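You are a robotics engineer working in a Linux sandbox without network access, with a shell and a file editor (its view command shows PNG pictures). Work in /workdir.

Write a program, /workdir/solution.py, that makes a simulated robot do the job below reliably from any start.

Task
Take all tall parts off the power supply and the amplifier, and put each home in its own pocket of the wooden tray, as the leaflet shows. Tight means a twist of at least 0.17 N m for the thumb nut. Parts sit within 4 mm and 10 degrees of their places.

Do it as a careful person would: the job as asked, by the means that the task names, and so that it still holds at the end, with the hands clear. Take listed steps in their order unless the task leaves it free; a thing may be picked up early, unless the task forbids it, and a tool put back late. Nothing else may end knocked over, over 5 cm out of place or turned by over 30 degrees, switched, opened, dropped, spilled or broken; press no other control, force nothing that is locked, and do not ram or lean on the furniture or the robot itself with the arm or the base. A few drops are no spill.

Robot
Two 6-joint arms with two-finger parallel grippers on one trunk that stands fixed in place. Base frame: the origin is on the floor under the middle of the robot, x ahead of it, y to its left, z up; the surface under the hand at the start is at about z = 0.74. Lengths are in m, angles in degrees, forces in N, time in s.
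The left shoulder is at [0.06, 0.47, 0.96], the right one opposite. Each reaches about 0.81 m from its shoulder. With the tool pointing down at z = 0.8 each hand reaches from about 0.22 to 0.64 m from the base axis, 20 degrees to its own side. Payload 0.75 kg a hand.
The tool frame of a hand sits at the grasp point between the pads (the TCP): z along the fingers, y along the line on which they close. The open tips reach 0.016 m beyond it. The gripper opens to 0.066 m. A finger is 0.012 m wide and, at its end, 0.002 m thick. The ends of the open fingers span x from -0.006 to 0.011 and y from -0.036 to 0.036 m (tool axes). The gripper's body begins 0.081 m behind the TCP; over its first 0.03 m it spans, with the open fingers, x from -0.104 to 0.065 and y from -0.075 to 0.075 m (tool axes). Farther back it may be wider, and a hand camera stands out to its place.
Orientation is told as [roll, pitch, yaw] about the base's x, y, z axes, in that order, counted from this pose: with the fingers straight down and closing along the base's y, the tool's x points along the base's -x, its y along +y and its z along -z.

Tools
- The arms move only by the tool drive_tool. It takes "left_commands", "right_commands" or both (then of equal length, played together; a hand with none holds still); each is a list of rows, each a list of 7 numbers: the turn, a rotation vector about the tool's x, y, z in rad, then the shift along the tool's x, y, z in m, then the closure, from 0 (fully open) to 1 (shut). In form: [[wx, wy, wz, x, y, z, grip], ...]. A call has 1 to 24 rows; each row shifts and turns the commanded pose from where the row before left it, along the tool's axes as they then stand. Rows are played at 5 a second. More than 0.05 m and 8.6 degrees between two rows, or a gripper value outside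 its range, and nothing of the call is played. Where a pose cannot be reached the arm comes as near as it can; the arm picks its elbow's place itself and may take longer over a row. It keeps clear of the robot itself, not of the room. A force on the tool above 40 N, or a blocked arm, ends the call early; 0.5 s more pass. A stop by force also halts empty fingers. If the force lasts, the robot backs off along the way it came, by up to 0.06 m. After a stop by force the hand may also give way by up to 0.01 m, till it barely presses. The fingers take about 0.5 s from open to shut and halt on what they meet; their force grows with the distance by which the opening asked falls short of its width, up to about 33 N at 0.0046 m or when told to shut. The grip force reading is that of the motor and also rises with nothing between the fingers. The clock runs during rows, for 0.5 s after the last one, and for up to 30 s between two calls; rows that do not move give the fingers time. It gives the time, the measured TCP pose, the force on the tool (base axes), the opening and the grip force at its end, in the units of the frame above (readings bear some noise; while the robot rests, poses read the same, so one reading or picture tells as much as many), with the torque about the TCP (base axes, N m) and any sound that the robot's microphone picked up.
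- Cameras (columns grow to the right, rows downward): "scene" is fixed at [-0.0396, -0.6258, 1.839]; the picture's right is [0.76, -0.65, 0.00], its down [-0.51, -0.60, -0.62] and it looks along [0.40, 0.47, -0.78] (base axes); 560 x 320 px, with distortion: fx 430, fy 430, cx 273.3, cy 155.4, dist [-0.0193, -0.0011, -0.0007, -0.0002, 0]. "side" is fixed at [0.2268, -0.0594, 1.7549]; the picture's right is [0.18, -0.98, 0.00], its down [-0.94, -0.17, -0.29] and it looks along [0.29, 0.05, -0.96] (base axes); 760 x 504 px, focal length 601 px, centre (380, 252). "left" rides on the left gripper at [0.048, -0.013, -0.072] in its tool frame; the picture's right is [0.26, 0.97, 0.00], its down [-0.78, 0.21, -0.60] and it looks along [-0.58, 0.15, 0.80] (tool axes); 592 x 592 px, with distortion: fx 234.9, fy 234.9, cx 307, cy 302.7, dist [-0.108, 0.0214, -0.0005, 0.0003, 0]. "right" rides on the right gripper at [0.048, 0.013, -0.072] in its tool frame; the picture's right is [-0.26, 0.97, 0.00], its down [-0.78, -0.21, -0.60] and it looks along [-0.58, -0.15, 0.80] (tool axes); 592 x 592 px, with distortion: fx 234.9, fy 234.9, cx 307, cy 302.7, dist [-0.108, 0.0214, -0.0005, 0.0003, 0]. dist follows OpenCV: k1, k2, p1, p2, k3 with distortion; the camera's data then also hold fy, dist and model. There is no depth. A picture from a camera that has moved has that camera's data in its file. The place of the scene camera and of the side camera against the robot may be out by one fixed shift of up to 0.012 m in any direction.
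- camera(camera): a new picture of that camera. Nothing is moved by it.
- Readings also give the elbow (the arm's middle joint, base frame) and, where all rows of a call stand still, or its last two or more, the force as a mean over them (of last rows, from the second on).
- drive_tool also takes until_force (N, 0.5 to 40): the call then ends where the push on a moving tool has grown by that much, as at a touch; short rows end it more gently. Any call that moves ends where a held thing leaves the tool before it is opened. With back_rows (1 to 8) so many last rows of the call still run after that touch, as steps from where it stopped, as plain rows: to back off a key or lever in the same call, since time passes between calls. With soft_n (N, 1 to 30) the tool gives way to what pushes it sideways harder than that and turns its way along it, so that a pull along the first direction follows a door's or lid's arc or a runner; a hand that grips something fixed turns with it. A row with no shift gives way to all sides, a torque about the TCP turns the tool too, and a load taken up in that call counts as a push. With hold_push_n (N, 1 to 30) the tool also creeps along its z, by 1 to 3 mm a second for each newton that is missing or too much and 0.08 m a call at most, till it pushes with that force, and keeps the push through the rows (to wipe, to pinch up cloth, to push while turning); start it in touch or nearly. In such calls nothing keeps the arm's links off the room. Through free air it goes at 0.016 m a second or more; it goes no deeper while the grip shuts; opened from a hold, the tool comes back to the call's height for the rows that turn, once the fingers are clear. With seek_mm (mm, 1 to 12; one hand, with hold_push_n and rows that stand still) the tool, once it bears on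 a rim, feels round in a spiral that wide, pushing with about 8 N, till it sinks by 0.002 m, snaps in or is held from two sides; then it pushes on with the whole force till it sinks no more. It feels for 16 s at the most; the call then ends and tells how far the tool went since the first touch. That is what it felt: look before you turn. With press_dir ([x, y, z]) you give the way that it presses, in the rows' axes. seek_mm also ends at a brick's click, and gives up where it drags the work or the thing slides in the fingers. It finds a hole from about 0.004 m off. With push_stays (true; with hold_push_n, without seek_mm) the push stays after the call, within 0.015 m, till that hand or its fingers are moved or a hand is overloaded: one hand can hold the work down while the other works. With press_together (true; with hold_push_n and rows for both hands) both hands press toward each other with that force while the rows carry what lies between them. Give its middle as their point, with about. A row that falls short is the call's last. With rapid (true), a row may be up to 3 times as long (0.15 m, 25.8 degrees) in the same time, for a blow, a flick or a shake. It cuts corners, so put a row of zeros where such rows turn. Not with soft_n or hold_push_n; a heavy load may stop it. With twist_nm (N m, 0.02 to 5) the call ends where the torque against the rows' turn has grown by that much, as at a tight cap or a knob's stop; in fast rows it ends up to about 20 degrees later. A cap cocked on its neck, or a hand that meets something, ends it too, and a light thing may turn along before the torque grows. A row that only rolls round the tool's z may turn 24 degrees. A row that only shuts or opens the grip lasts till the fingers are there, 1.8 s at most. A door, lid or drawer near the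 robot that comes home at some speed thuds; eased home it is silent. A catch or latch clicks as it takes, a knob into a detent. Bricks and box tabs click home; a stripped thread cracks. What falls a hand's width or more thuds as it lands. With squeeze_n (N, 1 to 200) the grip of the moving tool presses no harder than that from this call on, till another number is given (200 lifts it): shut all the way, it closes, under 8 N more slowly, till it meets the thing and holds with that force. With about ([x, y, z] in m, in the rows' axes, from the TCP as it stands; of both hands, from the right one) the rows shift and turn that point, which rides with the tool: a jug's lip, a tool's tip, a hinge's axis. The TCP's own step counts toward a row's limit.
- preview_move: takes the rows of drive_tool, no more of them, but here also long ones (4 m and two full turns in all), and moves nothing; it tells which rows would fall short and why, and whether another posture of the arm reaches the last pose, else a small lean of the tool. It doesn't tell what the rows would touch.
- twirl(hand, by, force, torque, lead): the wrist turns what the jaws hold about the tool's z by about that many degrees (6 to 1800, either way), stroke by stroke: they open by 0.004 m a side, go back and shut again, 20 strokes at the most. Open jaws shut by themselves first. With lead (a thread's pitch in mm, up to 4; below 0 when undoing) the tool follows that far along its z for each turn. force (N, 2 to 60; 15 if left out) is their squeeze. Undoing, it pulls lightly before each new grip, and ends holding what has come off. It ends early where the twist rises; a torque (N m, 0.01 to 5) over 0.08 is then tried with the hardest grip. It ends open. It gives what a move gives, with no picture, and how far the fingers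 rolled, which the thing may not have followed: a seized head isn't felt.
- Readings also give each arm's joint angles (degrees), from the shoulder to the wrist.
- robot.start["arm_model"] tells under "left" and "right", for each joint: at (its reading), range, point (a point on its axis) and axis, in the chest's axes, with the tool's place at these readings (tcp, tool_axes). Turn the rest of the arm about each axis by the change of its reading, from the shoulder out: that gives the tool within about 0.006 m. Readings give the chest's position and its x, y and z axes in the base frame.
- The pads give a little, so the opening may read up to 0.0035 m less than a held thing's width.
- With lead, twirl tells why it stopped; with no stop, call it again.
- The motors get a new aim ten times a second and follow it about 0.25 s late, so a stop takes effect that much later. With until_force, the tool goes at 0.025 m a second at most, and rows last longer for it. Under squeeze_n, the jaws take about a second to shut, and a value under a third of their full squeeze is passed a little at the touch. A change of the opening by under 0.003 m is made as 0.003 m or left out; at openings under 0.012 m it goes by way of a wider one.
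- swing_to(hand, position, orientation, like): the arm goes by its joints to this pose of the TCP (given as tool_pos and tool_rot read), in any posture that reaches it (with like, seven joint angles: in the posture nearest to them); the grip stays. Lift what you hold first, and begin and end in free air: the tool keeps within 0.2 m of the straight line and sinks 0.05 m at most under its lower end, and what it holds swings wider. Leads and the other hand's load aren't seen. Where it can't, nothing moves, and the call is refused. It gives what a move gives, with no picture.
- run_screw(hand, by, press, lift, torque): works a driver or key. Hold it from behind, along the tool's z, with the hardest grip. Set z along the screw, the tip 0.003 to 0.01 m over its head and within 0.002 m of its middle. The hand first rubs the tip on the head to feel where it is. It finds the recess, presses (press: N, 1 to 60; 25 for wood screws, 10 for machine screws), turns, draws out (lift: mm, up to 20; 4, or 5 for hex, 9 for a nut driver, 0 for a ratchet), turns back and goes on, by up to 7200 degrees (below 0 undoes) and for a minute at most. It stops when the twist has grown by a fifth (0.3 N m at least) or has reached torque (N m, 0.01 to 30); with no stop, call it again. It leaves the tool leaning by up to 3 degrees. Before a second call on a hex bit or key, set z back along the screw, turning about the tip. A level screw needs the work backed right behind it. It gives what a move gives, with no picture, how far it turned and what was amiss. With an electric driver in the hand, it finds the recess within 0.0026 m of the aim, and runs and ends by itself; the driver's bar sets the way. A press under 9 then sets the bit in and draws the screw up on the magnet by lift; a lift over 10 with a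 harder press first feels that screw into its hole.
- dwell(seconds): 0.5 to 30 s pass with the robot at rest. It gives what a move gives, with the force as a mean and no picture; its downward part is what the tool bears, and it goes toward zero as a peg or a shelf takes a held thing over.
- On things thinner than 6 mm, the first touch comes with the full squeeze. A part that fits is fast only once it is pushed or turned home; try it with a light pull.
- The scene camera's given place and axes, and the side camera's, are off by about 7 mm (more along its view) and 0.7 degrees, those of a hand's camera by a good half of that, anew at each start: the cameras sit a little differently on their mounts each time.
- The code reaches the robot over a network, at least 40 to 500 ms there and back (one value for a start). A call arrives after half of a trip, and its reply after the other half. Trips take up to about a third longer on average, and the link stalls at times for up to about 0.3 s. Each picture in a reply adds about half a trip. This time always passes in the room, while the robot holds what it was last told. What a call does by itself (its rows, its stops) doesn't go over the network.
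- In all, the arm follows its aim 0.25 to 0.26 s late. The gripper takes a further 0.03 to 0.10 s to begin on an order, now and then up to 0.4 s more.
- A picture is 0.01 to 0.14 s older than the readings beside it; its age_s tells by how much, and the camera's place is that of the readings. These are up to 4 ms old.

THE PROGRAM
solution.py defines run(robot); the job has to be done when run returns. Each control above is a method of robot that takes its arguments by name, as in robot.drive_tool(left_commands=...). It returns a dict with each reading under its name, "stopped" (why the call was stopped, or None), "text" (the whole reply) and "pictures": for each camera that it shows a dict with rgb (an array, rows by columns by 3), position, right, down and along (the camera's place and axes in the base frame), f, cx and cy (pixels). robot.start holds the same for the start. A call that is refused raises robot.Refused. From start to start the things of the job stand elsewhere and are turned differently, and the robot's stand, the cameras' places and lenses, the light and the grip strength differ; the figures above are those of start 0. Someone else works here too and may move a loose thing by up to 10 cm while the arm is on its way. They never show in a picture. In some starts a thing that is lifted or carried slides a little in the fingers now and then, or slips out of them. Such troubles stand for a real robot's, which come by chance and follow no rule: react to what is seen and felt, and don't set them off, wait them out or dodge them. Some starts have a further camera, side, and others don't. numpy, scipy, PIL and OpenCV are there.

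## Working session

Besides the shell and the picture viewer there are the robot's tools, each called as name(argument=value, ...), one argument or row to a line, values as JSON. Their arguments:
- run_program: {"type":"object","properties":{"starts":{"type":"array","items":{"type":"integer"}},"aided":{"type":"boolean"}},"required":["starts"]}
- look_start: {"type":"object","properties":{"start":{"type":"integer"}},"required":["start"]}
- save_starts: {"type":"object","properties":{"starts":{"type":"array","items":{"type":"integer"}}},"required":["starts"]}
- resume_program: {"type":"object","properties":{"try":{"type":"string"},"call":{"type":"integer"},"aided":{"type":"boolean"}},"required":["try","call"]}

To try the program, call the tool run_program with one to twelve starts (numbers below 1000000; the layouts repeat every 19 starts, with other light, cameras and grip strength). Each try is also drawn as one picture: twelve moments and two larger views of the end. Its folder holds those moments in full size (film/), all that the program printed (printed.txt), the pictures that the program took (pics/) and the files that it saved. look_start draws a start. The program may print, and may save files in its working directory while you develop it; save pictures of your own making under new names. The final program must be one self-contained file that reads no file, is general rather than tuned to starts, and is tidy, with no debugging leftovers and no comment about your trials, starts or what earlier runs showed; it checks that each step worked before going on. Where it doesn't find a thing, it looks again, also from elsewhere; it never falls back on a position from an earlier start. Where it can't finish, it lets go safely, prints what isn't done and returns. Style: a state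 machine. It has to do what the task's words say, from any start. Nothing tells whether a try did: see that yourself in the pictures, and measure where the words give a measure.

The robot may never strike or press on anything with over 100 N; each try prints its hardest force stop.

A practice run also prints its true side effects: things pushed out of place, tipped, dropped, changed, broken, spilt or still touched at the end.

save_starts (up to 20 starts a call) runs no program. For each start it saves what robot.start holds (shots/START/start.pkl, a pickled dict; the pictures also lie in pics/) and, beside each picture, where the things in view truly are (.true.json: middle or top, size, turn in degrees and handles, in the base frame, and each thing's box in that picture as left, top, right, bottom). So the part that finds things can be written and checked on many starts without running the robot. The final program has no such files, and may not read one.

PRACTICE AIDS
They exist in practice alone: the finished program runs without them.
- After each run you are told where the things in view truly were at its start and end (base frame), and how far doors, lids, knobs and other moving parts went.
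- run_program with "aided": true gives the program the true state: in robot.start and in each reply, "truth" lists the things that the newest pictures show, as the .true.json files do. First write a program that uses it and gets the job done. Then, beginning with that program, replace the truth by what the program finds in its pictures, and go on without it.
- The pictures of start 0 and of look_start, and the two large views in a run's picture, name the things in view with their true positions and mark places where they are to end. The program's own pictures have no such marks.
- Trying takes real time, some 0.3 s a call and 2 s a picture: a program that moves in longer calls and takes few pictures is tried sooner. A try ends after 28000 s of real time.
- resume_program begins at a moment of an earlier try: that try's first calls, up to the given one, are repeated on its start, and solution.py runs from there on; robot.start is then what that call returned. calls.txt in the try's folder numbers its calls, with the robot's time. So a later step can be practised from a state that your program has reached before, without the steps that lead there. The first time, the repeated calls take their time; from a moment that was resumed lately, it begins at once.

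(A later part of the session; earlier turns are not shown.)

```bash
cd /workdir; cat src/h_states.py; cat xdev.py
```

```text
# ---------------------------------------------------------------- the job, as a state machine

State = enum.Enum("State", "SURVEY CHOOSE SEARCH REACH UNSCREW GRIP PULL CARRY SET_DOWN RELEASE LET_GO "
                           "INSPECT RECOVER FINISH DONE")

MOST_SURVEYS, MOST_INSPECTIONS, MOST_TRIES, MOST_TROUBLES = 4, 3, 20, 80
NUT_STROKE, NUT_PITCH, MOST_STROKES = 300 * DEG, 1 * MM, 16
# Where a part is aimed at its pocket, try after try.
NUDGES = np.array([(0, 0, 0), (0, 0, 0), (1, 1, 0), (-1, -1, 0), (1, -1, 0), (-1, 1, 0)]) * MM


def squared(grasp, planned):
    """The grasp once the fingers have centred the part and turned it square to their pads."""
    about = pose(None, PINCH)
    off = twist_of(inv(planned @ about) @ grasp @ about)
    return planned @ about @ step_of(off * (1, 0, 1, 0, 1, 0)) @ inv(about)


class Job(Workplace):
    """Each state is the method of its name, which gives the next state."""

    def __init__(self, robot):
        super().__init__(robot)
        self.failures = Trouble, robot.Refused, ValueError
        self.part = self.leg = self.arm = None
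        self.surveys = self.inspections = self.troubles = self.misses = 0
        self.surveyed = self.just_seen = False

    def run(self):
        state = State.SURVEY
        while state is not State.DONE:
            try:
                state = getattr(self, state.name.lower())()
            except self.failures as trouble:
                print(f"{state.name.lower()}: {trouble}")
                self.troubles += 1
                state = State.RECOVER if self.troubles < MOST_TROUBLES + 3 else State.DONE
        left = [part.kind.name for part in self.bench.parts if part.state != "home"]
        print("Not in the tray: " + ", ".join(left) if left else "All parts are in their pockets.")

    def survey(self):
        """Calibrates both arms and finds tray, boards, leaflet and cover.  The tray has to stay put meanwhile."""
        self.surveys += 1
        for arm in self.arms.values():
            self.park(arm)
        self.calibration.forget()
        self.found.clear()
        on_tray = []
        for hand, arm in self.arms.items():
            on_tray += self.calibrate(arm, "tray", TRAY_VIEWS)[1:]
            self.calibrate(arm, BOARD_OF[hand], BOARD_VIEWS)
        self.travel(self.arms["left"], mirrored("left", *LOOKOUTS["tray"][0]))
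        on_tray.append(self.look(self.arms["left"]))
        if self.surveys < MOST_SURVEYS and any(view.landmarks["tray"] is False for view in on_tray):
            raise Trouble("the tray isn't where it was")
        self.overlook()
        self.bench.leaflet = self.find_leaflet(self.overview.views + on_tray)
        for part in self.overview.poses:
            part.before = self.overview
        self.surveyed = True
        return State.CHOOSE

    def choose(self):
        """Looks for what is lost; then plans the next carry of the part under way, else by the leaflet's order."""
        self.arm, order = None, list(KINDS.values())
        self.overlook()
        parts = [part for part in self.bench.parts
                 if part.state != "home" and part.tries < MOST_TRIES and self.bench.is_free(part)]
        parts.sort(key=lambda part: (part.state != "lost", order.index(part.kind), part.state == "mounted"))
        for (_, state), group in itertools.groupby(parts, lambda part: (part.kind, part.state)):
            if state == "lost":
                self.part = next(group)
                return State.SEARCH
            leg, part = min(((Planner(self.bench, part).plan(), part) for part in group), key=lambda o: o[0].cost)
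            if np.isfinite(leg.cost):
                self.just_seen &= part is self.part
                self.part, self.leg, self.arm, self.misses = part, leg, self.arms[leg.hand], 0
                part.tries += 1
                return State.REACH
        return State.INSPECT

    def search(self):
        """Finds a part whose place isn't known."""
        part = self.part
        part.tries += 1
        T = self.find(part)
        if T is None:
            part.tries = MOST_TRIES
            raise Trouble(f"the {part.kind.name} wasn't found")
        self.just_seen = True
        part.finds += (T,)
        self.note(part, T)
        if not part.before:
            part.before = Overview(self.overview.views, self.bench.poses())
        return State.CHOOSE

    def note(self, part, T):
        """Takes down where a part has been seen."""
        pocket = self.bench.pocket_at(part, T)
        if pocket:
            self.bench.put(part, self.bench.home(pocket), "home", pocket)
        else:
            level = part.kind.levelled(T)
            self.bench.put(part, level if gap_between(level, T)[1] < 4 * DEG else T,
                           "mounted" if self.bench.on_stud(part, T) else "loose")

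    def taken_for(self):
        """The pose that the fingers take the part to have."""
        return self.bench.pose_of(self.part) @ self.leg.stance.offset

    def reach(self):
        """Brings the hand over the part and makes sure that the part is there."""
        arm, part = self.arm, self.part
        self.travel(arm, self.above(arm, self.taken_for() @ self.leg.grasp, 0.035, FULL_GAP))
        if arm.closure > 0:
            arm.open(FULL_GAP)
        view, mounted = self.look(arm), part.state == "mounted"
        shift, turn = (0.7, 0.2) if mounted else (1.5, 2)
        fit = self.fit_part(part, [view], self.bench.pose_of(part), (shift, shift, 0.2), (0.2, 0.2, turn))
        trusted, self.just_seen = self.just_seen and part.tries > 3 or mounted and part.tries == 1, False
        if self.likeness(part, [view], fit) >= FAIRLY:
            self.bench.put(part, fit.pose, part.state)
        elif not trusted:
            part.lose()
            return State.CHOOSE
        return State.UNSCREW if mounted and part.kind.name == "nut" else State.GRIP

    def come_over(self, grasp):
        """Narrows the fingers and brings their tips to just above the part."""
        arm, goal = self.arm, self.taken_for() @ grasp
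        arm.open(self.leg.width + self.leg.stance.wider + 2 * PLAY + MM)
        top = apply(self.bench.pose_of(self.part), self.part.kind.corners)[:, 2].max()
        over = raised(goal, top - apply(goal, both_fingers(arm.gap))[:, 2].min() + 4 * MM)
        arm.move(over)
        arm.settle(over, FINGER_TIP, 2 * MM, 3 * MM, 2)

    def close_on(self, grasp):
        """Lowers the open fingers round the part and shuts them."""
        arm, kind, goal = self.arm, self.part.kind, self.taken_for() @ grasp
        slack = np.clip(0.18 * np.ptp(apply(self.taken_for(), kind.corners)[:, 2]), 1.5 * MM, 3.5 * MM)
        arm.move(goal, 0.006)
        arm.settle(goal, FINGER_TIP, 1.5 * MM, 1.2 * MM, 2)
        for deeper in (0, 1, 1.5, 2):
            if arm.miss(goal, FINGER_TIP)[2] > slack:
                arm.move(raised(goal, -deeper * MM))
        if arm.miss(goal, FINGER_TIP)[2] > slack:
            raise Trouble(f"the fingers didn't get down round the {kind.name}")
        arm.shut()
        if not -4.5 * MM < arm.gap - self.leg.width < 2 * MM + self.leg.stance.wider:
            raise Trouble(f"the fingers didn't close on the {kind.name}")
        T, self.part.before, self.part.finds = self.bench.pose_of(self.part), self.overview, ()
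        arm.hold = Hold(kind, squared(inv(kind.turned(T, self.taken_for()[:3, :3] @ T[:3, :3].T)) @ arm.tool, grasp),
                        arm.gap)

    def grip(self):
        self.come_over(self.leg.grasp)
        self.close_on(self.leg.grasp)
        return State.PULL

    def unscrew(self):
        """Turns the nut stroke by stroke; near the stud's end it is tried with a light pull."""
        arm, part = self.arm, self.part

        def grasp_at(spin):
            turn = arm.joints(self.bench.pose_of(part) @ self.leg.grasp)[5] - spin
            return pose(rot_z(turn)) @ self.leg.grasp

        def arc(start):
            return [arm.joints(self.bench.pose_of(part) @ grasp_at(spin))
                    for spin in np.linspace(start, -start, 38)[1:]]

        half = NUT_STROKE / 2
        self.travel(arm, self.above(arm, self.bench.pose_of(part) @ grasp_at(half), 0.02))
        bias = {way: lag.copy() for way, lag in arm.bias.items()}
        self.come_over(grasp_at(half))
        try:
            for _ in range(MOST_STROKES):
                self.close_on(grasp_at(half))
                arm.follow(arc(half), free=False)
                part.place.local = raised(part.place.local, NUT_PITCH * NUT_STROKE / (2 * math.pi))
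                if part.place.local[2, 3] > (STUD_TOP - 2) * MM and self.rises(arm.tool):
                    part.state = "held"
                    arm.move(self.above(arm, arm.tool, 0.01), 0.008, free=False)
                    return State.CARRY
                arm.play([arm.neutral()])
                arm.open(self.leg.width + 2 * PLAY + 2 * MM)
                arm.follow(arc(-half), free=False)
        finally:
            # The long turns leave the command adrift, and the lag that was learnt meanwhile with it.
            arm.bias, arm.known = bias, False
        raise Trouble("the nut doesn't come off")

    def rises(self, start):
        """Whether the hand follows a light pull upward.  The arm gives a little even where the thing holds."""
        for height in (0.012, 0.018):
            self.arm.move(raised(start, height), 0.004, free=False)
            if self.arm.tool[2, 3] - start[2, 3] < height * 0.4:
                return False
        return self.arm.tool[2, 3] - start[2, 3] > 0.011

    def pull(self):
        """Draws the part straight off its seat, rocking it if it holds on."""
        arm, start = self.arm, self.arm.tool
        about = pose(None, PINCH)
        for height, rock in ((0.01, 0), (0.012, 3), (0.012, -3), (0.016, 5), (0.016, -5), (0.02, 7), (0.02, -7)):
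            arm.move(raised(start @ about @ pose(rot_x(rock * DEG)) @ inv(about), height), 0.004, free=False)
            if arm.tool[2, 3] - start[2, 3] > 0.6 * height:
                self.part.state = "held"
                arm.move(self.above(arm, start, 0.02), 0.008, free=False)
                return State.CARRY
        raise Trouble(f"the {self.part.kind.name} doesn't come off")

    def replan(self, home=True):
        """Plans the rest of the carry for the way the part is held now."""
        self.part.tries += 1
        self.leg = Planner(self.bench, self.part).plan(self.arm, self.leg.width, home)
        return State.CARRY if np.isfinite(self.leg.cost) and self.part.tries < MOST_TRIES else State.LET_GO

    def held_as_planned(self):
        return np.less(gap_between(self.arm.hold.grasp @ pose(None, PINCH), self.leg.grasp @ pose(None, PINCH)),
                       (4 * MM, 6 * DEG)).all()

    def carry(self):
        """Takes the part over its goal, and checks the goal and how the part sits in the fingers."""
        arm = self.arm
        if not self.held_as_planned():
            return self.replan()
        for looked_for_tray in (False, True):
            self.travel(arm, self.above(arm, self.bench.pose_at(self.leg.goal) @ arm.hold.grasp, 0.025))
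            view = self.look(arm)
            if view.landmarks["tray"] is not False or looked_for_tray:
                break
            tray = self.calibration.landmark("tray")
            self.find_landmark(arm, "tray")
            if np.greater(gap_between(tray, self.calibration.landmark("tray")), (4 * MM, 1.5 * DEG)).any():
                return self.replan()
        if not self.learn_grasp(arm, view) and abs(arm.gap - arm.hold.gap) > 3 * MM:
            return State.LET_GO
        return State.SET_DOWN if self.held_as_planned() else self.replan()

    def set_down(self):
        """Lowers the part till it bears; its height then tells whether it is in its pocket."""
        arm, grasp = self.arm, self.arm.hold.grasp
        depth = POCKET_DEPTH if self.leg.pocket else 0
        fall = fall_into_pocket(grasp) if self.leg.pocket else 0
        foot = inv(grasp)[:3, 3]
        goal = shifted(self.bench.pose_at(self.leg.goal) @ grasp, NUDGES[self.misses])
        over = raised(goal, depth + 3 * MM)
        arm.move(over, 0.008)
        arm.settle(over, foot, (0.8 if depth else 2.5) * MM, 2 * MM, 3)
        arm.move(raised(goal, fall - 3 * MM), 0.003, free=False)
        self.calibration.loosen("tray", 0.6 * MM, 0.2 * DEG)
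        height = arm.miss(goal, foot)[2]
        if height < fall - 2 * MM:
            arm.move(raised(goal, fall - 5.5 * MM), 0.003, free=False)
        if depth - fall < 2 * MM or height < (fall + depth) / 2:
            return State.RELEASE
        arm.move(raised(goal, 0.018), 0.006, free=False)
        self.misses = (self.misses + 1) % len(NUDGES)
        return State.CARRY if self.misses else self.replan(home=False)

    def release(self):
        """Lets go, rises and looks whether the part stands as it should."""
        arm, part = self.arm, self.part
        arm.play([arm.neutral()])
        goal = self.bench.pose_at(self.leg.goal)
        if not self.leg.pocket:
            goal = shifted(goal, ((arm.tool @ inv(arm.hold.grasp))[:3, 3] - goal[:3, 3]) * (1, 1, 0))
        self.bench.put(part, goal, "loose")
        arm.open(max(self.leg.width, arm.gap) + 2 * PLAY)
        arm.move(self.above(arm, arm.tool, 0.035, FULL_GAP), 0.008)
        arm.open(FULL_GAP)
        T = self.standing(part, [self.look(arm)])
        if T is None or self.leg.pocket and not self.bench.pocket_at(part, T):
            part.lose()
        else:
            self.note(part, T)
        return State.CHOOSE

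    def let_go(self):
        """Puts the part down on the nearest free place, however it hangs in the fingers."""
        arm, kind, relief = self.arm, self.part.kind, Relief(self.bench)
        middle = apply(arm.tool @ inv(arm.hold.grasp), kind.middle)
        spot, _ = min(relief.level_spots(), key=lambda entry: np.linalg.norm(entry[0] - middle)
                      + 10 * max(0, kind.radius + 0.015 - entry[1])
                      + 10 * max(0, np.linalg.norm((entry[0] - arm.shoulder[:3, 3])[:2]) - 0.58))
        T = within_reach(arm, shifted(arm.tool, (spot - middle) * (1, 1, 0)))
        T = raised(T, -relief.room(T[None], arm.points(), 2)[0])
        self.travel(arm, self.above(arm, T, 0.02))
        arm.move(T, 0.004, free=False)
        self.back_off()
        return State.CHOOSE if self.troubles < MOST_TROUBLES else State.FINISH

    def back_off(self):
        """Opens the fingers and lifts the hand; a part that they had is to be looked for."""
        arm, part = self.arm, self.part
        if part.state == "held":
            self.bench.put(part, arm.tool @ inv(arm.hold.grasp), "lost")
        elif part.state != "mounted":
            part.lose()
        arm.hold = None
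        if arm.gap > 3 * MM:
            arm.open(arm.gap + 2 * PLAY)
        arm.move(within_reach(arm, raised(arm.tool, max(0.02, TABLE_Z + 0.11 - arm.tool[2, 3]))), 0.008, free=False)

    def inspect(self):
        """Looks over the whole tray; what doesn't sit in its pocket gets further tries."""
        self.inspections += 1
        stretches = np.linspace(-0.165, 0.165, 4)
        for k, x in enumerate(stretches):
            views = self.look_round(apply(self.calibration.landmark("tray"), np.array([x, 0, 0])))
            for part in self.bench.parts:
                if part.state == "home" and views and np.abs(stretches - part.pocket[0] * MM).argmin() == k:
                    T = self.standing(part, views)
                    if T is None or not self.bench.pocket_at(part, T):
                        part.lose()
        left = [part for part in self.bench.parts if part.state != "home"]
        if not left or self.inspections == MOST_INSPECTIONS:
            return State.FINISH
        for part in left:
            part.tries = MOST_TRIES // 2
            if part.state == "loose":
                part.lose()
        return State.CHOOSE

    def recover(self):
        """Gets the hand clear after something went wrong."""
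        arm, giving_up = self.arm, self.troubles >= MOST_TROUBLES
        if not self.surveyed:
            return State.SURVEY if self.surveys < MOST_SURVEYS else State.FINISH
        if arm and self.part.state == "held" and arm.holding:
            arm.move(self.above(arm, arm.tool, 0.015), 0.008, free=False)
            return State.LET_GO if giving_up else self.replan()
        if arm:
            self.back_off()
        return State.FINISH if giving_up else State.CHOOSE

    def finish(self):
        for arm in self.arms.values():
            self.park(arm)
        return State.DONE


def run(robot):
    Job(robot).run()
# ---- development wrapper: logging, snapshots, resuming
import sys,pickle,time,os,traceback,copy,random
sys.path.insert(0,'/workdir')
from dev import Logged
U=np.array([1e3,1e3,1e3,1/DEG,1/DEG,1/DEG])
LOG=open('log.txt','w'); J=[None]; R=[None]
def log(*a): print(*a,file=LOG,flush=True)
def r1(x): return ' '.join('%.1f'%v for v in x)
DEPTH=[0]
def wrap(cls,name,after,quiet=False):
    f=getattr(cls,name)
    def g(self,*a,**k):
        t=time.process_time(); DEPTH[0]+=quiet
        try: r=f(self,*a,**k)
        finally: DEPTH[0]-=quiet
        after(self,r,time.process_time()-t,*a,**k); return r
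    setattr(cls,name,g)
def tags(views): return [v.call for v in views]
_pic=Arm.picture
def picture(self):
    v=_pic(self); v.call=R[0].n; return v
Arm.picture=picture
REC=open('rec.pkl','wb')
def rec(what,**k): pickle.dump((what,k),REC); REC.flush()
def vinfo(v): return dict(call=v.call,hand=v.hand,pose=v.pose,tool=v.tool,gap=v.gap)
TRUE={'transformer':'main transformer','choke':'little choke','wide coil':'wide ring coil','narrow coil':'narrow ring coil','long block':'long cooling block','short block':'short cooling block','cover':'shield cover','brace':'steel brace'}
def truth(kind,T):
    th=[t for t in R[0].truth if t['name']==TRUE.get(kind.name,kind.name)]
    if not th or T is None: return ''
    m=apply(T,kind.middle); t=min(th,key=lambda t:np.linalg.norm(m-t['centre']))
    return ' TRUE d %s tilt %s yaw %s'%(np.round((m-t['centre'])*1e3).astype(int).tolist(),t['tilt'],t['yaw'])
def where(kind,T): return '%s tilt %.0f yaw %.0f'%(np.round(apply(T,kind.middle),3).tolist(),tilt_of(T)/DEG,yaw_of(T)/DEG)
def a_fit_part(self,f,dt,part,views,guess,shift,turn,**k):
    if DEPTH[0]: return
    d=f.pose@pose(None,part.kind.middle); g=guess@pose(None,part.kind.middle)
    log('    fit',part.kind.name,tags(views),'%.2f'%f.support,f.count,'|',r1((d[:3,3]-g[:3,3])*1e3),'|',r1(rotvec_of(d[:3,:3]@g[:3,:3].T)/DEG))
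    rec('fit',state=J[0].now,kind=part.kind.name,index=self.bench.parts.index(part),views=[vinfo(v) for v in views],guess=guess,fit=f.pose,support=f.support,count=f.count,free=np.ndim(shift)==0,bench=bench_state(self.bench),truth=R[0].truth)
wrap(Workplace,'fit_part',a_fit_part)
def a_fit_held(self,f,dt,arm,view,*a):
    P=pose(None,PINCH); t=twist_of(inv(P)@inv(view.tool)@f.pose@arm.hold.grasp@P)*U
    log('    held',view.call,'%.2f'%f.support,f.count,'|',r1(t[:3]),'|',r1(t[3:]),truth(arm.hold.kind,f.pose))
    rec('held',state=J[0].now,kind=arm.hold.kind.name,view=vinfo(view),grasp=arm.hold.grasp,fit=f.pose,support=f.support,count=f.count,truth=R[0].truth)
wrap(Workplace,'fit_held',a_fit_held)
LAST={}
def a_hunt(self,fits,dt,part,views,middle,reach,*a): LAST.update(views=views,fits=fits)
wrap(Workplace,'hunt',a_hunt,True)
def a_sighting(self,r,dt,part,trail,middle,reach):
    merit,T=r; views=LAST.pop('views',[]); fits=LAST.pop('fits',[])
    f=None if T is None else min(fits,key=lambda f:part.kind.apart(f.pose,T)[0])
    log('    hunt',part.kind.name,tags(views),'%.0fs'%dt,f and 'M %.2f (%.2f %d, fav %.2f) '%(merit,f.support,f.count,trail.favour(T))+where(part.kind,T)+truth(part.kind,T))
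    rec('hunt',kind=part.kind.name,index=self.bench.parts.index(part),views=[vinfo(v) for v in views],middle=middle,reach=reach,fit=T,support=f and f.support,merit=merit,bench=bench_state(self.bench),truth=R[0].truth,hue=self.table_hue)
wrap(Workplace,'sighting',a_sighting)
def a_clues(self,r,dt,part):
    log('    clues',part.kind.name,' '.join('(%.3f %.3f: %.2f)'%(p[0],p[1],r.strength[r.distances(p)<2*MM].max(initial=0)) for p in r.clues()))
    ov=lambda o: o and dict(views=[vinfo(v) for v in o.views],poses={self.bench.parts.index(p):T for p,T in o.poses.items()})
    rec('clues',kind=part.kind.name,index=self.bench.parts.index(part),now=ov(self.overview),before=ov(part.before),bench=bench_state(self.bench),truth=R[0].truth,views=[],fit=None)
wrap(Workplace,'trail',a_clues)
def a_leaflet(self,r,dt,views): rec('leaflet',kind='cover',views=[vinfo(v) for v in views],fit=None,found=r,bench=bench_state(self.bench))
wrap(Workplace,'find_leaflet',a_leaflet)
def a_find(self,T,dt,part): log('  found',part.kind.name,T is not None and where(part.kind,T)+truth(part.kind,T))
wrap(Workplace,'find',a_find)
_best_fit=best_fit
def best_fit(sights,shape,guess,spread,*a,**k):
    f=_best_fit(sights,shape,guess,spread,*a,**k)
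    for n,s in LANDMARKS.items():
        if s is shape: log('      mark',n[:4],getattr(sights[0][0],'call',''),'%.2f'%f.support,f.count,r1(twist_of(inv(guess)@f.pose)*U))
    return f
def a_miss(self,m,dt,goal,point): log('      miss',r1(m*1e3),'c',R[0].n)
wrap(Arm,'miss',a_miss)
def a_mark(self,v,dt,arm,name): T=self.calibration.landmark(name); J[0].surveyed and log('  !! refound',name,R[0].n,np.round(T[:2,3],4),round(yaw_of(T)/DEG,1))
wrap(Workplace,'find_landmark',a_mark)
def bench_state(B): return dict(x=B.calibration.x.copy(),leaflet=B.leaflet,parts=[(p.kind.name,p.place.base,p.place.local,p.state,p.pocket,p.tries) for p in B.parts])
def snapshot(job):
    return dict(cal=copy.deepcopy({k:v for k,v in job.calibration.__dict__.items()}),bench=bench_state(job.bench),part=job.part and job.bench.parts.index(job.part),
      arms={h:copy.deepcopy({k:v for k,v in a.__dict__.items() if k not in('robot','calibration','hold')}) for h,a in job.arms.items()})
def restore(job,d):
    job.calibration.__dict__.update(d['cal'])
    for h,a in d['arms'].items(): job.arms[h].__dict__.update(a)
    job.bench.leaflet=d['bench']['leaflet']; job.bench.parts=[Part(KINDS[n],Place(b,l),*r) for n,b,l,*r in d['bench']['parts']]
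    job.part=None if d['part'] is None else job.bench.parts[d['part']]; job.found=set(LANDMARKS); job.surveyed=True
def leg_text(self):
    L=self.leg; G=self.bench.pose_at(L.goal); k=self.part.kind
    return '%s %s %s lean %d cost %.1f %s %s'%(k.name,self.part.state,L.hand,round(math.atan2(-L.grasp[2,0],-L.grasp[2,2])/DEG),L.cost,'stance %.1f'%L.stance.cost if L.stance.cost else '','home' if L.pocket else where(k,G))
def a_replan(self,r,dt,*a,**k): log('  =>> %.0fs'%dt,leg_text(self))
wrap(Job,'replan',a_replan)
def state_wrapper(name):
    f=getattr(Job,name)
    def g(self):
        self.now=name; t=time.process_time()
        log(name.upper() if name in('choose','inspect','let_go') else '  '+name,R[0].n,'t %.0f'%R[0].t)
        try: r=f(self)
        except Trouble as e: log('  !!',name,self.part and self.part.kind.name,R[0].n,e); raise
        except Exception as e: log('  !! EXC',name,traceback.format_exc()); raise
        if name=='choose' and r is State.REACH: log('  => %.0fs'%(time.process_time()-t),leg_text(self))
        if name=='set_down' and r is not State.RELEASE: log('  !! missed',self.part.kind.name,R[0].n)
        if name in('reach','release') and self.part.state=='lost': log('  !! doubted at',name,self.part.kind.name,R[0].n)
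        if name=='inspect': log('  left:',[(p.kind.name,p.state) for p in self.bench.parts if p.state!='home'])
        if name=='survey':
            for n in LANDMARKS: T=self.calibration.landmark(n); log('  ',n,np.round(T[:3,3],4),round(yaw_of(T)/DEG,2))
            T=self.bench.leaflet; log('   leaflet',T is not None and (np.round(T[:3,3],3),round(yaw_of(T)/DEG,1)))
        return r
    setattr(Job,name,g)
for s in State:
    if s is not State.DONE: state_wrapper(s.name.lower())
RESUME=None
def run(robot):
    t0=time.time(); robot=R[0]=Logged(robot,log)
    if RESUME:
        d=pickle.load(open('/workdir/runs/%s/snap/%d.pkl'%RESUME,'rb')); robot.n=RESUME[1]
        robot.start=dict(pickle.load(open('/workdir/runs/%s/log.pkl'%RESUME[0],'rb'))[2]); pickle.dump(('start',{},robot.start,''),open('log.pkl','wb')); robot._f=open('log.pkl','ab')
    job=J[0]=Job(robot)
    if RESUME:
        restore(job,d); job.survey=lambda: State.CHOOSE
    try: job.run()
    finally: log('real %.0f cpu %.0f sim %.0f'%(time.time()-t0,time.process_time(),R[0].t))
_hunt=Workplace.hunt
def hunt(self,*a,**k):
    if time.process_time()>2500: log('  !! CPU CAP'); raise KeyError('cpu cap')
    return _hunt(self,*a,**k)
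Workplace.hunt=hunt
```

```bash
cd /workdir; cat t_find.py t_plan.py t_nut.py lg.sh dev.py; ls runs; ./lg.sh 020_start110 | tail -40; ./lg.sh 020_start113 | tail -30
```

```text
from rv import *
import time,os
TRUE={'transformer':'main transformer','choke':'little choke','wide coil':'wide ring coil','narrow coil':'narrow ring coil','long block':'long cooling block','short block':'short cooling block','cover':'shield cover','brace':'steel brace'}
def collect(runs):
    """one case per search: the first hunt; and the later hunts (mostly without the part in reach)"""
    out=[]
    for run in runs:
        P=pics(run); last=None
        for w,k in recs(run):
            if w!='hunt' or k['reach']>.2: continue
            k['run']=run; k['pics']=[P[v['call']] for v in k['views']]
            known=[]; B=bench(k)
            kind=KINDS[k['kind']]
            known=[apply(B.pose_of(p),kind.middle) for i,p in enumerate(B.parts) if p.kind is kind and i!=k['index'] and p.state!='lost']
            th=[t for t in k['truth'] if t['name']==TRUE.get(k['kind'],k['kind']) and all(np.linalg.norm(c-t['centre'])>.008 for c in known)]
            k['true']=th[0] if th else None; del k['truth']
            out.append(k)
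    return out
def bench(k):
    cal=Calibration({h:np.array([0.06,0.47*SIDE[h],0.96]) for h in HANDS}); cal.x=k['bench']['x']
    B=Bench(cal); B.leaflet=k['bench']['leaflet']; B.parts=[Part(KINDS[n],Place(b,l),*r) for n,b,l,*r in k['bench']['parts']]; return B
class W(Workplace):
    def __init__(s,k): s.bench=bench(k); s.calibration=s.bench.calibration
    def sights(s,views,but=None):
        bodies=s.bench.bodies(but)+[(TrayTop,s.calibration.landmark('tray'),.3*MM)]
        return [(v,bodies) for v in views]
def views_of(k):
    out=[]
    for pic,vi in zip(k['pics'],k['views']):
        v=View(pic); v.pose=vi['pose']; v.tool=vi['tool']; v.gap=vi['gap']; v.hand=vi['hand']; v.call=vi['call']
        v.fingers=[(body, v.tool @ pose(None, (0, s * v.gap / 2, 0)), 1.5 * MM) for s in (1, -1) for body in FINGER_BODIES[s]]; out.append(v)
    return out
def cases():
    return [pickle.load(open('cases/'+f,'rb')) for f in sorted(os.listdir('cases'))]
def case(name): return pickle.load(open('cases/%s.pkl'%name,'rb'))
if __name__=='__main__':
    os.makedirs('cases',exist_ok=True); n=m=0
    for run in sys.argv[1:]:
      for k in collect([run]):
        near=k['true'] and np.linalg.norm((k['true']['centre']-k['middle'])[:2])<.12
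        if near or (k['kind']=='nut' and k['views'][0]['call']<450) or k['views'][0]['call']%3==0:
            pickle.dump(k,open('cases/%s_%04d.pkl'%(run.split('t')[-1],k['views'][0]['call']),'wb')); n+=1; m+=bool(near)
    print(n,m)
from lib import *
import json,glob,time,sys
def truth(s):
    th={}
    for f in glob.glob(f'shots/{s}/pics/*.true.json'):
        for t in json.load(open(f))['things']: th.setdefault(t['name'],t)
    return th
LEAF={0:(.638,.006,-10),1:(.661,.038,-3),2:(.65,-.036,-1),3:(.711,-.034,12),4:(.707,.07,-11),5:(.732,-.071,11),6:(.671,-.073,-10),7:(.674,-.017,11),8:(.654,-.061,8),9:(.684,.046,-18),10:(.691,-.053,-2),11:(.669,.082,-8),12:(.707,-.029,-9),13:(.649,.06,0),14:(.66,-.081,-1),15:(.65,-.01,-7),16:(.699,-.087,10),17:(.69,.093,10),18:(.706,-.028,4)}
def setup(s):
    th=truth(s); cal=Calibration({h:np.array([0.06,0.47*SIDE[h],0.96]) for h in HANDS})
    t=th['pocket tray']; b=th['steel brace']['centre']
    cal.set_landmark('tray',flat_pose(*t['centre'][:2],TRAY_Z,t['yaw']*DEG),.001,.01)
    cal.set_landmark('supply',flat_pose(b[0],b[1]-.038,BOARD_Z,-90*DEG),.001,.01)
    cal.set_landmark('amplifier',flat_pose(b[0],b[1]-.038-.69,BOARD_Z,-90*DEG),.001,.01)
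    B=Bench(cal); l=LEAF[s]; B.leaflet=flat_pose(l[0],l[1],TABLE_Z,l[2]*DEG)
    c=th['shield cover']; B.put(B.parts[-1],flat_pose(*c['centre'][:2],c['centre'][2]-.0215,c['yaw']*DEG),'loose')
    return B
def solve(B,part):
    txt=''.join(w[0] for w in part.kind.name.split()) if ' ' in part.kind.name else part.kind.name[:3]
    for _ in range(5):
        leg=Planner(B,part).plan()
        if not np.isfinite(leg.cost): txt+=' !!!'; B.put(part,B.home(B.free_pockets(part)[0]),'home',B.free_pockets(part)[0]); break
        txt+=' %s%d:%.0f'%(leg.hand[0],round(math.atan2(-leg.grasp[2,0],-leg.grasp[2,2])/DEG),leg.cost)
        B.put(part,B.pose_at(leg.goal),'home' if leg.pocket else 'loose',leg.pocket)
        if leg.pocket: break
        if V: txt+='@(%.2f,%.2f,%.0f)'%(*B.pose_at(leg.goal)[:2,3],(B.pose_at(leg.goal)[2,3]-TABLE_Z)*1e3)
    return txt
V=len(sys.argv)<4
if __name__=='__main__':
  for s in map(int,sys.argv[1:]):
    B=setup(s); t0=time.time()
    out=[solve(B,part) for part in sorted(B.parts,key=lambda p:list(KINDS).index(p.kind.name))]
    print(s,'%.0fs'%(time.time()-t0),'|'.join(out),flush=True)
import sys
from dev import load
import numpy as np
L=load('runs/'+sys.argv[1]); a,b=int(sys.argv[2]),int(sys.argv[3])
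for name,kw,r,n in L:
    if n!='' and a<=n<=b and 'refused' not in r:
        h='left' if 'left_commands' in kw or kw.get('hand')=='left' or kw.get('camera')=='left' else 'right'
        rows=kw.get(h+'_commands')
        if name=='camera': print(n,'cam'); continue
        print(n,name[:5],len(rows) if rows else '', 'g%.2f'%rows[-1][6] if rows else '', np.round(r[h+'_tool_pos'],4), 'spin %.0f'%r[h+'_joint angles'][-1],'gap %.1f'%(r[h+'_finger_gap']*1e3),'F',r[h+'_ft_force'],'gf',r[h+'_grip_force'],r.get('heard') or '',(r['stopped'] or '')[:50])
#!/bin/bash
# condensed log.  lg.sh RUN [from to]: all but miss/mark lines between two calls; without: only the events
if [ -z "$2" ]; then grep -E '!!|found|clues|hunt|left:|real|LET_GO|heard.*(thud|crack)|=>>' runs/$1/log.txt | cut -c1-150
else awk -v a=$2 -v b=$3 '{ if ($3=="t") n=$2; if (n>=a && n<=b) print }' runs/$1/log.txt | grep -v "${4:-miss \|mark }" | cut -c1-150; fi
"""dev helpers: logging proxy for the robot"""
import pickle, numpy as np, time
class Logged:
    def __init__(s, robot, log=print):
        s._r=robot; s.start=robot.start; s.Refused=robot.Refused; s._f=open('log.pkl','wb'); s.n=0; s.t=0; s.log=log; s.truth=[]; s.open_last=None
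        pickle.dump(('start',{},robot.start,''),s._f); s._f.flush()
    def __getattr__(s,name):
        f=getattr(s._r,name)
        def g(**kw):
            if s.open_last and name=='drive_tool':
                rows=kw.get('left_commands') or kw['right_commands']
                if not np.any(np.array(rows[-1][:6])>1e-9):
                    for row in rows[-s.open_last[0]:]: row[6]=s.open_last[1]
                    s.open_last=None
            try: r=f(**kw)
            except s.Refused as e:
                pickle.dump((name,kw,{'refused':str(e)},s.n),s._f); s._f.flush(); raise
            s.n+=1; s.t=r.get('t',s.t)
            if name=='camera' and r.get('truth'):
                th=r['truth']; s.truth=th['things'] if isinstance(th,dict) and 'things' in th else th
            if r.get('heard'): s.log('      heard',r['heard'],s.n)
            pickle.dump((name,kw,r,s.n),s._f); s._f.flush(); return r
        return g
def load(path):
    out=[]
    with open(path+'/log.pkl','rb') as f:
        while True:
            try: out.append(pickle.load(f))
            except EOFError: break
    return out
002_start0
003_start0
004_start17
004_start7
005_start7
006_start0
007_start0
008_start0
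009_start0
010_start0
011_start0
012_start1
012_start3
013_start1
014_start3
015_start21
015_start28
016_start40
016_start42
016_start43
016_start44
016_start46
016_start48
017_start60
017_start61
017_start67
017_start68
017_start71
017_start72
018_start67
018_start71
019_start81
019_start86
020_start106
020_start107
020_start108
020_start110
020_start111
020_start113
    clues cover (0.378 0.400: 0.81) (0.360 0.328: 0.31) (0.773 -0.275: 0.20) (0.743 0.209: 0.16)
    hunt cover [51, 53, 56] 24s M 1.27 (0.56 840, fav 0.25) [0.393, 0.388, 0.767] tilt 9 yaw 164
  found cover [0.393, 0.388, 0.767] tilt 9 yaw 164
  !! unscrew nut 113 stopped in row 3 (left hand): the held thing left the tool; the commanded pose is now the measured one
  =>> 1s nut held left lean 0 cost 3.0  [0.403, 0.021, 0.761] tilt 0 yaw 30
  =>> 1s nut held left lean 0 cost 3.1  [0.403, 0.029, 0.761] tilt 0 yaw 30
  !! carry choke 453 stopped in row 11 (left hand): the held thing left the tool; the commanded pose is now the measured one
    clues choke (0.508 0.141: 1.76) (0.570 0.253: 0.00) (0.538 0.177: 0.29) (0.566 -0.444: 0.13) (0.570 -0.393: 0.11)
    hunt choke [461, 463, 466] 13s M 1.13 (0.53 443, fav 0.25) [0.508, 0.139, 0.766] tilt 0 yaw -138
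  found choke [0.508, 0.139, 0.766] tilt 0 yaw -138
  !! doubted at release long block 767
    clues long block (0.452 0.016: 1.35) (0.562 -0.447: 0.02) (0.544 -0.417: 0.19) (0.510 0.043: 0.13) (0.492 -0.243: 0.10)
    hunt long block [772, 774, 776] 27s M 1.25 (0.60 555, fav 0.25) [0.452, 0.011, 0.767] tilt 7 yaw 95
  found long block [0.452, 0.011, 0.767] tilt 7 yaw 95
  =>> 0s long block held left lean 20 cost 0.5  home
  !! missed fat capacitor 847
  !! doubted at release fat capacitor 886
    clues fat capacitor (0.442 0.088: 1.40) (0.521 -0.393: 0.02) (0.450 0.041: 0.33) (0.536 -0.647: 0.22) (0.405 0.059: 0.17)
    hunt fat capacitor [891, 893, 896] 9s M 1.05 (0.52 241, fav 0.25) [0.439, 0.078, 0.764] tilt 87 yaw -136
  found fat capacitor [0.439, 0.078, 0.764] tilt 87 yaw -136
  left: [('fat capacitor', 'lost')]
    clues fat capacitor (0.442 0.088: 1.36) (0.521 -0.393: 0.02) (0.435 0.041: 0.32) (0.507 -0.211: 0.14) (0.515 -0.416: 0.12)
    hunt fat capacitor [933, 935, 938] 9s M 0.99 (0.54 239, fav 0.15) [0.439, 0.078, 0.763] tilt 88 yaw -136
  found fat capacitor [0.439, 0.078, 0.763] tilt 88 yaw -136
  left: [('narrow coil', 'lost'), ('fat capacitor', 'lost')]
    clues narrow coil (0.502 -0.193: 1.74) (0.450 0.094: 0.53) (0.537 0.276: 0.36) (0.473 0.283: 0.35) (0.438 -0.340: 0.00)
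    hunt narrow coil [975, 977, 980] 6s M 1.33 (0.49 183, fav 0.25) [0.507, -0.195, 0.755] tilt 5 yaw -0
  found narrow coil [0.507, -0.195, 0.755] tilt 5 yaw -0
    clues fat capacitor (0.442 0.088: 1.39) (0.521 -0.393: 0.01) (0.450 0.041: 0.32) (0.502 -0.212: 0.20) (0.405 0.059: 0.15)
    hunt fat capacitor [985, 987, 990] 10s M 0.93 (0.57 241, fav 0.05) [0.439, 0.078, 0.764] tilt 88 yaw -136
  found fat capacitor [0.439, 0.078, 0.764] tilt 88 yaw -136
  left: [('fat capacitor', 'loose')]
real 1516 cpu 167 sim 2026
  =>> 1s choke held left lean 0 cost 3.1  [0.331, 0.015, 0.753] tilt 0 yaw -180
  =>> 1s transformer held left lean 1 cost 3.1  [0.331, 0.015, 0.757] tilt 0 yaw 180
  !! refound tray 562 [ 0.4427 -0.0161] 87.2
  !! carry long block 741 stopped in row 6 (left hand): the held thing left the tool; the commanded pose is now the measured one
    clues long block (0.296 0.025: 0.40) (0.329 0.002: 0.03) (0.300 -0.039: 0.16) (0.457 -0.105: 0.06) (0.365 0.374: 0.05)
    hunt long block [749, 751, 754] 19s M 0.81 (0.48 954, fav 0.01) [0.309, 0.007, 0.749] tilt 89 yaw 18
    hunt long block [756, 758, 761] 23s M 0.95 (0.56 810, fav 0.02) [0.307, 0.006, 0.748] tilt 90 yaw -44
  found long block [0.307, 0.006, 0.748] tilt 90 yaw -44
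  left: [('narrow coil', 'lost'), ('long block', 'lost')]
    clues narrow coil (0.464 -0.100: 1.73) (0.313 0.006: 1.32) (0.307 -0.035: 0.86) (0.308 0.046: 0.85) (0.393 -0.294: 0.00)
    hunt narrow coil [886, 888, 890] 6s M 1.44 (0.54 183, fav 0.25) [0.467, -0.101, 0.754] tilt 2 yaw 87
  found narrow coil [0.467, -0.101, 0.754] tilt 2 yaw 87
    clues long block (0.297 0.027: 0.43) (0.329 0.002: 0.04) (0.300 -0.038: 0.18) (0.442 0.254: 0.09) (0.473 -0.372: 0.09)
    hunt long block [895, 897, 900] 15s M 0.78 (0.51 954, fav -0.07) [0.309, 0.007, 0.749] tilt 89 yaw 31
    hunt long block [902, 904, 907] 18s M 0.90 (0.58 810, fav -0.07) [0.308, 0.006, 0.749] tilt 90 yaw -33
    hunt long block [910, 912, 915] 16s M 0.78 (0.51 954, fav -0.07) [0.308, 0.007, 0.749] tilt 89 yaw 43
    hunt long block [918, 920, 923] 17s M 0.08 (0.20 485, fav -0.25) [0.416, 0.28, 0.777] tilt 84 yaw 7
    hunt long block [926, 928, 931] 14s M -0.48 (0.14 530, fav -0.25) [0.477, -0.399, 0.766] tilt 6 yaw 7
    hunt long block [934, 936, 939] 16s M 0.81 (0.53 928, fav -0.07) [0.308, 0.007, 0.75] tilt 89 yaw 22
  found long block [0.308, 0.006, 0.749] tilt 90 yaw -33
  left: [('long block', 'lost')]
    clues long block (0.297 0.025: 0.44) (0.329 0.002: 0.04) (0.301 -0.039: 0.17) (0.475 -0.373: 0.07) (0.361 -0.319: 0.06)
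    hunt long block [974, 976, 979] 15s M 0.76 (0.37 954, fav 0.14) [0.305, 0.023, 0.75] tilt 89 yaw -40
    hunt long block [981, 983, 986] 21s M 0.78 (0.56 810, fav -0.16) [0.308, 0.006, 0.749] tilt 90 yaw 28
    hunt long block [989, 991, 994] 17s M 0.69 (0.51 954, fav -0.16) [0.308, 0.007, 0.749] tilt 89 yaw 29
    hunt long block [996, 998, 1001] 15s M -0.57 (0.11 508, fav -0.25) [0.477, -0.397, 0.766] tilt 2 yaw 4
    hunt long block [1003, 1005, 1008] 20s M -0.04 (0.13 523, fav -0.25) [0.366, -0.343, 0.776] tilt 88 yaw -0
  found long block [0.308, 0.006, 0.749] tilt 90 yaw 28
  left: [('long block', 'loose')]
real 1771 cpu 344 sim 2308
```

```bash
cd /workdir; ./lg.sh 020_start110 835 892 zzz; python3 t_nut.py 020_start110 870 886; cat rv.py
```

```text
  pull 836 t 1604
      heard pop 837
  carry 838 t 1608
      mark tray 841 0.65 87 0.0 0.2 0.2 -0.0 -0.0 -0.0
    held 841 0.64 89 | -0.7 -0.4 0.0 | 0.1 -0.1 0.0 
  set_down 841 t 1614
      miss 1.9 -1.6 -1.9 c 842
      miss 1.3 -0.9 1.0 c 843
      miss 0.3 -3.4 -2.9 c 844
      miss -0.4 2.3 5.6 c 846
  !! missed fat capacitor 847
  carry 847 t 1624
      mark tray 849 0.72 100 -0.2 0.2 0.3 -0.1 -0.0 -0.1
    held 849 0.68 89 | -0.2 -0.1 -0.0 | -0.4 1.1 0.2 
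  set_down 849 t 1626
      miss -0.7 0.3 0.5 c 850
      miss 3.9 0.9 3.3 c 851
      miss 0.6 0.9 0.7 c 852
      miss 1.2 0.1 0.0 c 854
  release 854 t 1634
      mark tray 859 0.71 101 -0.3 -0.1 0.3 -0.1 -0.0 -0.0
    fit fat capacitor [859] 0.66 109 | -0.5 -0.2 0.1 | 0.1 -0.0 0.0
    fit fat capacitor [859] 0.67 109 | -0.7 -0.5 0.5 | 0.6 -0.2 0.0
CHOOSE 859 t 1639
  => 0s fat capacitor mounted right lean 30 cost 3.3  home
  reach 862 t 1644
      mark ampl 864 0.61 194 0.8 -0.6 0.3 -0.1 -0.1 -0.1
    fit fat capacitor [864] 0.55 119 | 0.0 -1.1 0.1 | 0.0 -0.0 0.0
  grip 864 t 1649
      miss -1.1 0.4 3.2 c 866
      miss -1.8 0.7 -0.3 c 867
      miss -1.5 0.4 -1.0 c 868
      miss -0.6 0.7 3.4 c 869
      miss -0.5 -0.1 -1.7 c 870
      miss -0.5 -0.1 -1.7 c 870
      miss -0.5 -0.1 -1.7 c 870
      miss -0.5 -0.1 -1.7 c 870
      miss -0.5 -0.1 -1.7 c 870
      heard pop 871
  pull 871 t 1659
  carry 873 t 1662
      mark tray 876 0.61 81 0.5 0.1 0.1 -0.0 -0.0 0.0
    held 876 0.64 90 | 1.4 -0.5 0.7 | 0.2 -0.4 -0.1 
  set_down 876 t 1668
      miss 0.6 2.6 0.6 c 877
      miss -0.2 0.4 -2.7 c 878
      miss 0.9 0.5 -1.3 c 879
      miss 1.2 0.4 -0.0 c 881
  release 881 t 1676
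      mark tray 886 0.53 103 0.1 0.6 -0.1 0.0 -0.0 0.0
    fit fat capacitor [886] 0.23 112 | 0.8 -2.1 0.0 | 0.1 0.0 0.0
    fit fat capacitor [886] 0.27 116 | -1.1 -2.3 -2.1 | 5.6 -9.9 0.0
  !! doubted at release fat capacitor 886
CHOOSE 886 t 1681
  search 889 t 1687
    clues fat capacitor (0.442 0.088: 1.40) (0.521 -0.393: 0.02) (0.450 0.041: 0.33) (0.536 -0.647: 0.22) (0.405 0.059: 0.17)
      mark tray 891 0.60 115 0.7 -0.0 -0.1 0.0 -0.1 0.0
      mark supp 891 0.59 102 -0.1 0.2 0.2 0.0 0.0 -0.0
      mark tray 893 0.67 118 0.5 -0.5 -0.1 -0.0 -0.0 0.1
      mark tray 896 0.60 108 -0.0 -0.3 -0.0 -0.0 -0.0 -0.0
      mark supp 896 0.70 121 0.1 0.5 0.3 0.0 0.0 -0.1
    hunt fat capacitor [891, 893, 896] 9s M 1.05 (0.52 241, fav 0.25) [0.439, 0.078, 0.764] tilt 87 yaw -136
  found fat capacitor [0.439, 0.078, 0.764] tilt 87 yaw -136
870 drive 4 g0.53 [ 0.5305 -0.3825  0.7869] spin 118 gap 31.5 F [-8.0, -2.2, 3.8] gf 0.1  
871 drive 2 g1.00 [ 0.5308 -0.3821  0.7868] spin 118 gap 20.3 F [4.2, 1.2, -1.0] gf 32.8 pop 
872 drive 6 g1.00 [ 0.5289 -0.3816  0.7977] spin 117 gap 20.3 F [6.6, 3.0, -6.1] gf 32.7  
873 drive 5 g1.00 [ 0.5304 -0.382   0.809 ] spin 116 gap 20.3 F [1.6, 0.3, -5.6] gf 32.7  
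874 drive 13 g1.00 [ 0.5462 -0.1196  0.83  ] spin 68 gap 20.3 F [-12.8, -10.7, 0.7] gf 32.9  
875 drive 12 g1.00 [0.4474 0.0992 0.8091] spin 30 gap 20.3 F [-1.0, -0.7, 2.7] gf 33.1  
876 cam
877 drive 5 g1.00 [0.4492 0.1005 0.7982] spin 30 gap 20.3 F [-9.9, -18.2, 2.6] gf 32.8  
878 drive 4 g1.00 [0.4481 0.099  0.795 ] spin 30 gap 20.3 F [11.2, 20.6, -4.8] gf 32.7  
879 drive 4 g1.00 [0.449  0.099  0.7964] spin 30 gap 20.3 F [12.6, 24.4, -4.4] gf 33.0  
880 drive 4 g1.00 [0.4489 0.098  0.7966] spin 30 gap 20.3 F [2.2, 3.2, -4.5] gf 33.3  
881 drive 7 g1.00 [0.4492 0.0992 0.7887] spin 30 gap 20.3 F [-11.0, -20.0, 6.6] gf 32.5  
882 drive 1 g1.00 [0.4524 0.1039 0.8043] spin 29 gap 20.3 F [-12.1, -21.5, 3.0] gf 32.8  
883 drive 1 g0.55 [0.4547 0.1073 0.8197] spin 29 gap 30.4 F [-11.7, -19.8, 1.5] gf 0.0  
884 drive 8 g0.55 [0.4523 0.1032 0.854 ] spin 26 gap 30.4 F [2.1, 4.1, -5.3] gf 0.0  
885 drive 1 g0.00 [0.454  0.1073 0.8725] spin 25 gap 66.0 F [-0.7, -2.0, 2.8] gf 0.1  
886 cam
"""view records of a run"""
from show import *
import sys
from dev import load
def recs(run):
    out=[]
    with open('/workdir/runs/%s/rec.pkl'%run,'rb') as f:
        while True:
            try: out.append(pickle.load(f))
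            except EOFError: return out
_P={}
def pics(run):
    if run not in _P:
        d={}
        with open('/workdir/runs/%s/log.pkl'%run,'rb') as f:
            while True:
                try: c,kw,r,n=pickle.load(f)
                except EOFError: break
                if c=='camera': d[n]=r['pictures'][kw['camera']]
        _P.clear(); _P[run]=d
    return _P[run]
def mk(run,vi):
    v=View(pics(run)[vi['call']]); v.pose=vi['pose']; v.tool=vi['tool']; v.gap=vi['gap']; v.hand=vi['hand']; v.call=vi['call']
    v.fingers=[(body, v.tool @ pose(None, (0, s * v.gap / 2, 0)), 1.5 * MM) for s in (1, -1) for body in FINGER_BODIES[s]]
    return v
def tile(v,kind,T,ext=None,n=330,label='',guess=None,bodies=[]):
    ext=ext or max(0.028,np.linalg.norm(np.ptp(kind.corners,axis=0))*0.6)
    im,pr=virt(v,T,kind.middle,ext,n); im=bright(im)
    if guess is not None: dots(im,pr(apply(guess,v.visible(kind.shape,guess,bodies).at)),(255,0,255),0.8)
    dots(im,pr(apply(T,v.visible(kind.shape,T,bodies).at)),(0,255,0),0.9)
    cv2.putText(im,label,(3,14),0,0.45,(255,255,0),1,cv2.LINE_AA); return im
def tiles(run,calls,guess=False):
    ims=[]; R=recs(run)
    for c in calls:
        best=None
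        for w,k in R:
            vs=[k['view']] if w=='held' else k['views']
            for vi in vs:
                if vi['call']==c and k['fit'] is not None and (best is None or w=='hunt' or (best[0]!='hunt' and k.get('support',0)>best[1].get('support',0))): best=w,k,vi
        if best is None: print('none',c); continue
        w,k,vi=best; v=mk(run,vi)
        g=(v.tool@inv(k['grasp']) if w=='held' else k.get('guess')) if guess else None
        ims.append(tile(v,KINDS[k['kind']],k['fit'],label='%d %s %.2f'%(c,w,k.get('support',0)),guess=g))
    return ims
if __name__=='__main__':
    a=sys.argv[2:]; g='g' in a; raw='raw' in a; a=[int(x) for x in a if x.isdigit()]
    if raw: geo.save('rv',geo.grid([bright(pics(sys.argv[1])[c]['rgb']) for c in a],min(len(a),3)))
    else: geo.save('rv',geo.grid(tiles(sys.argv[1],a,g),min(len(a),4)))
```

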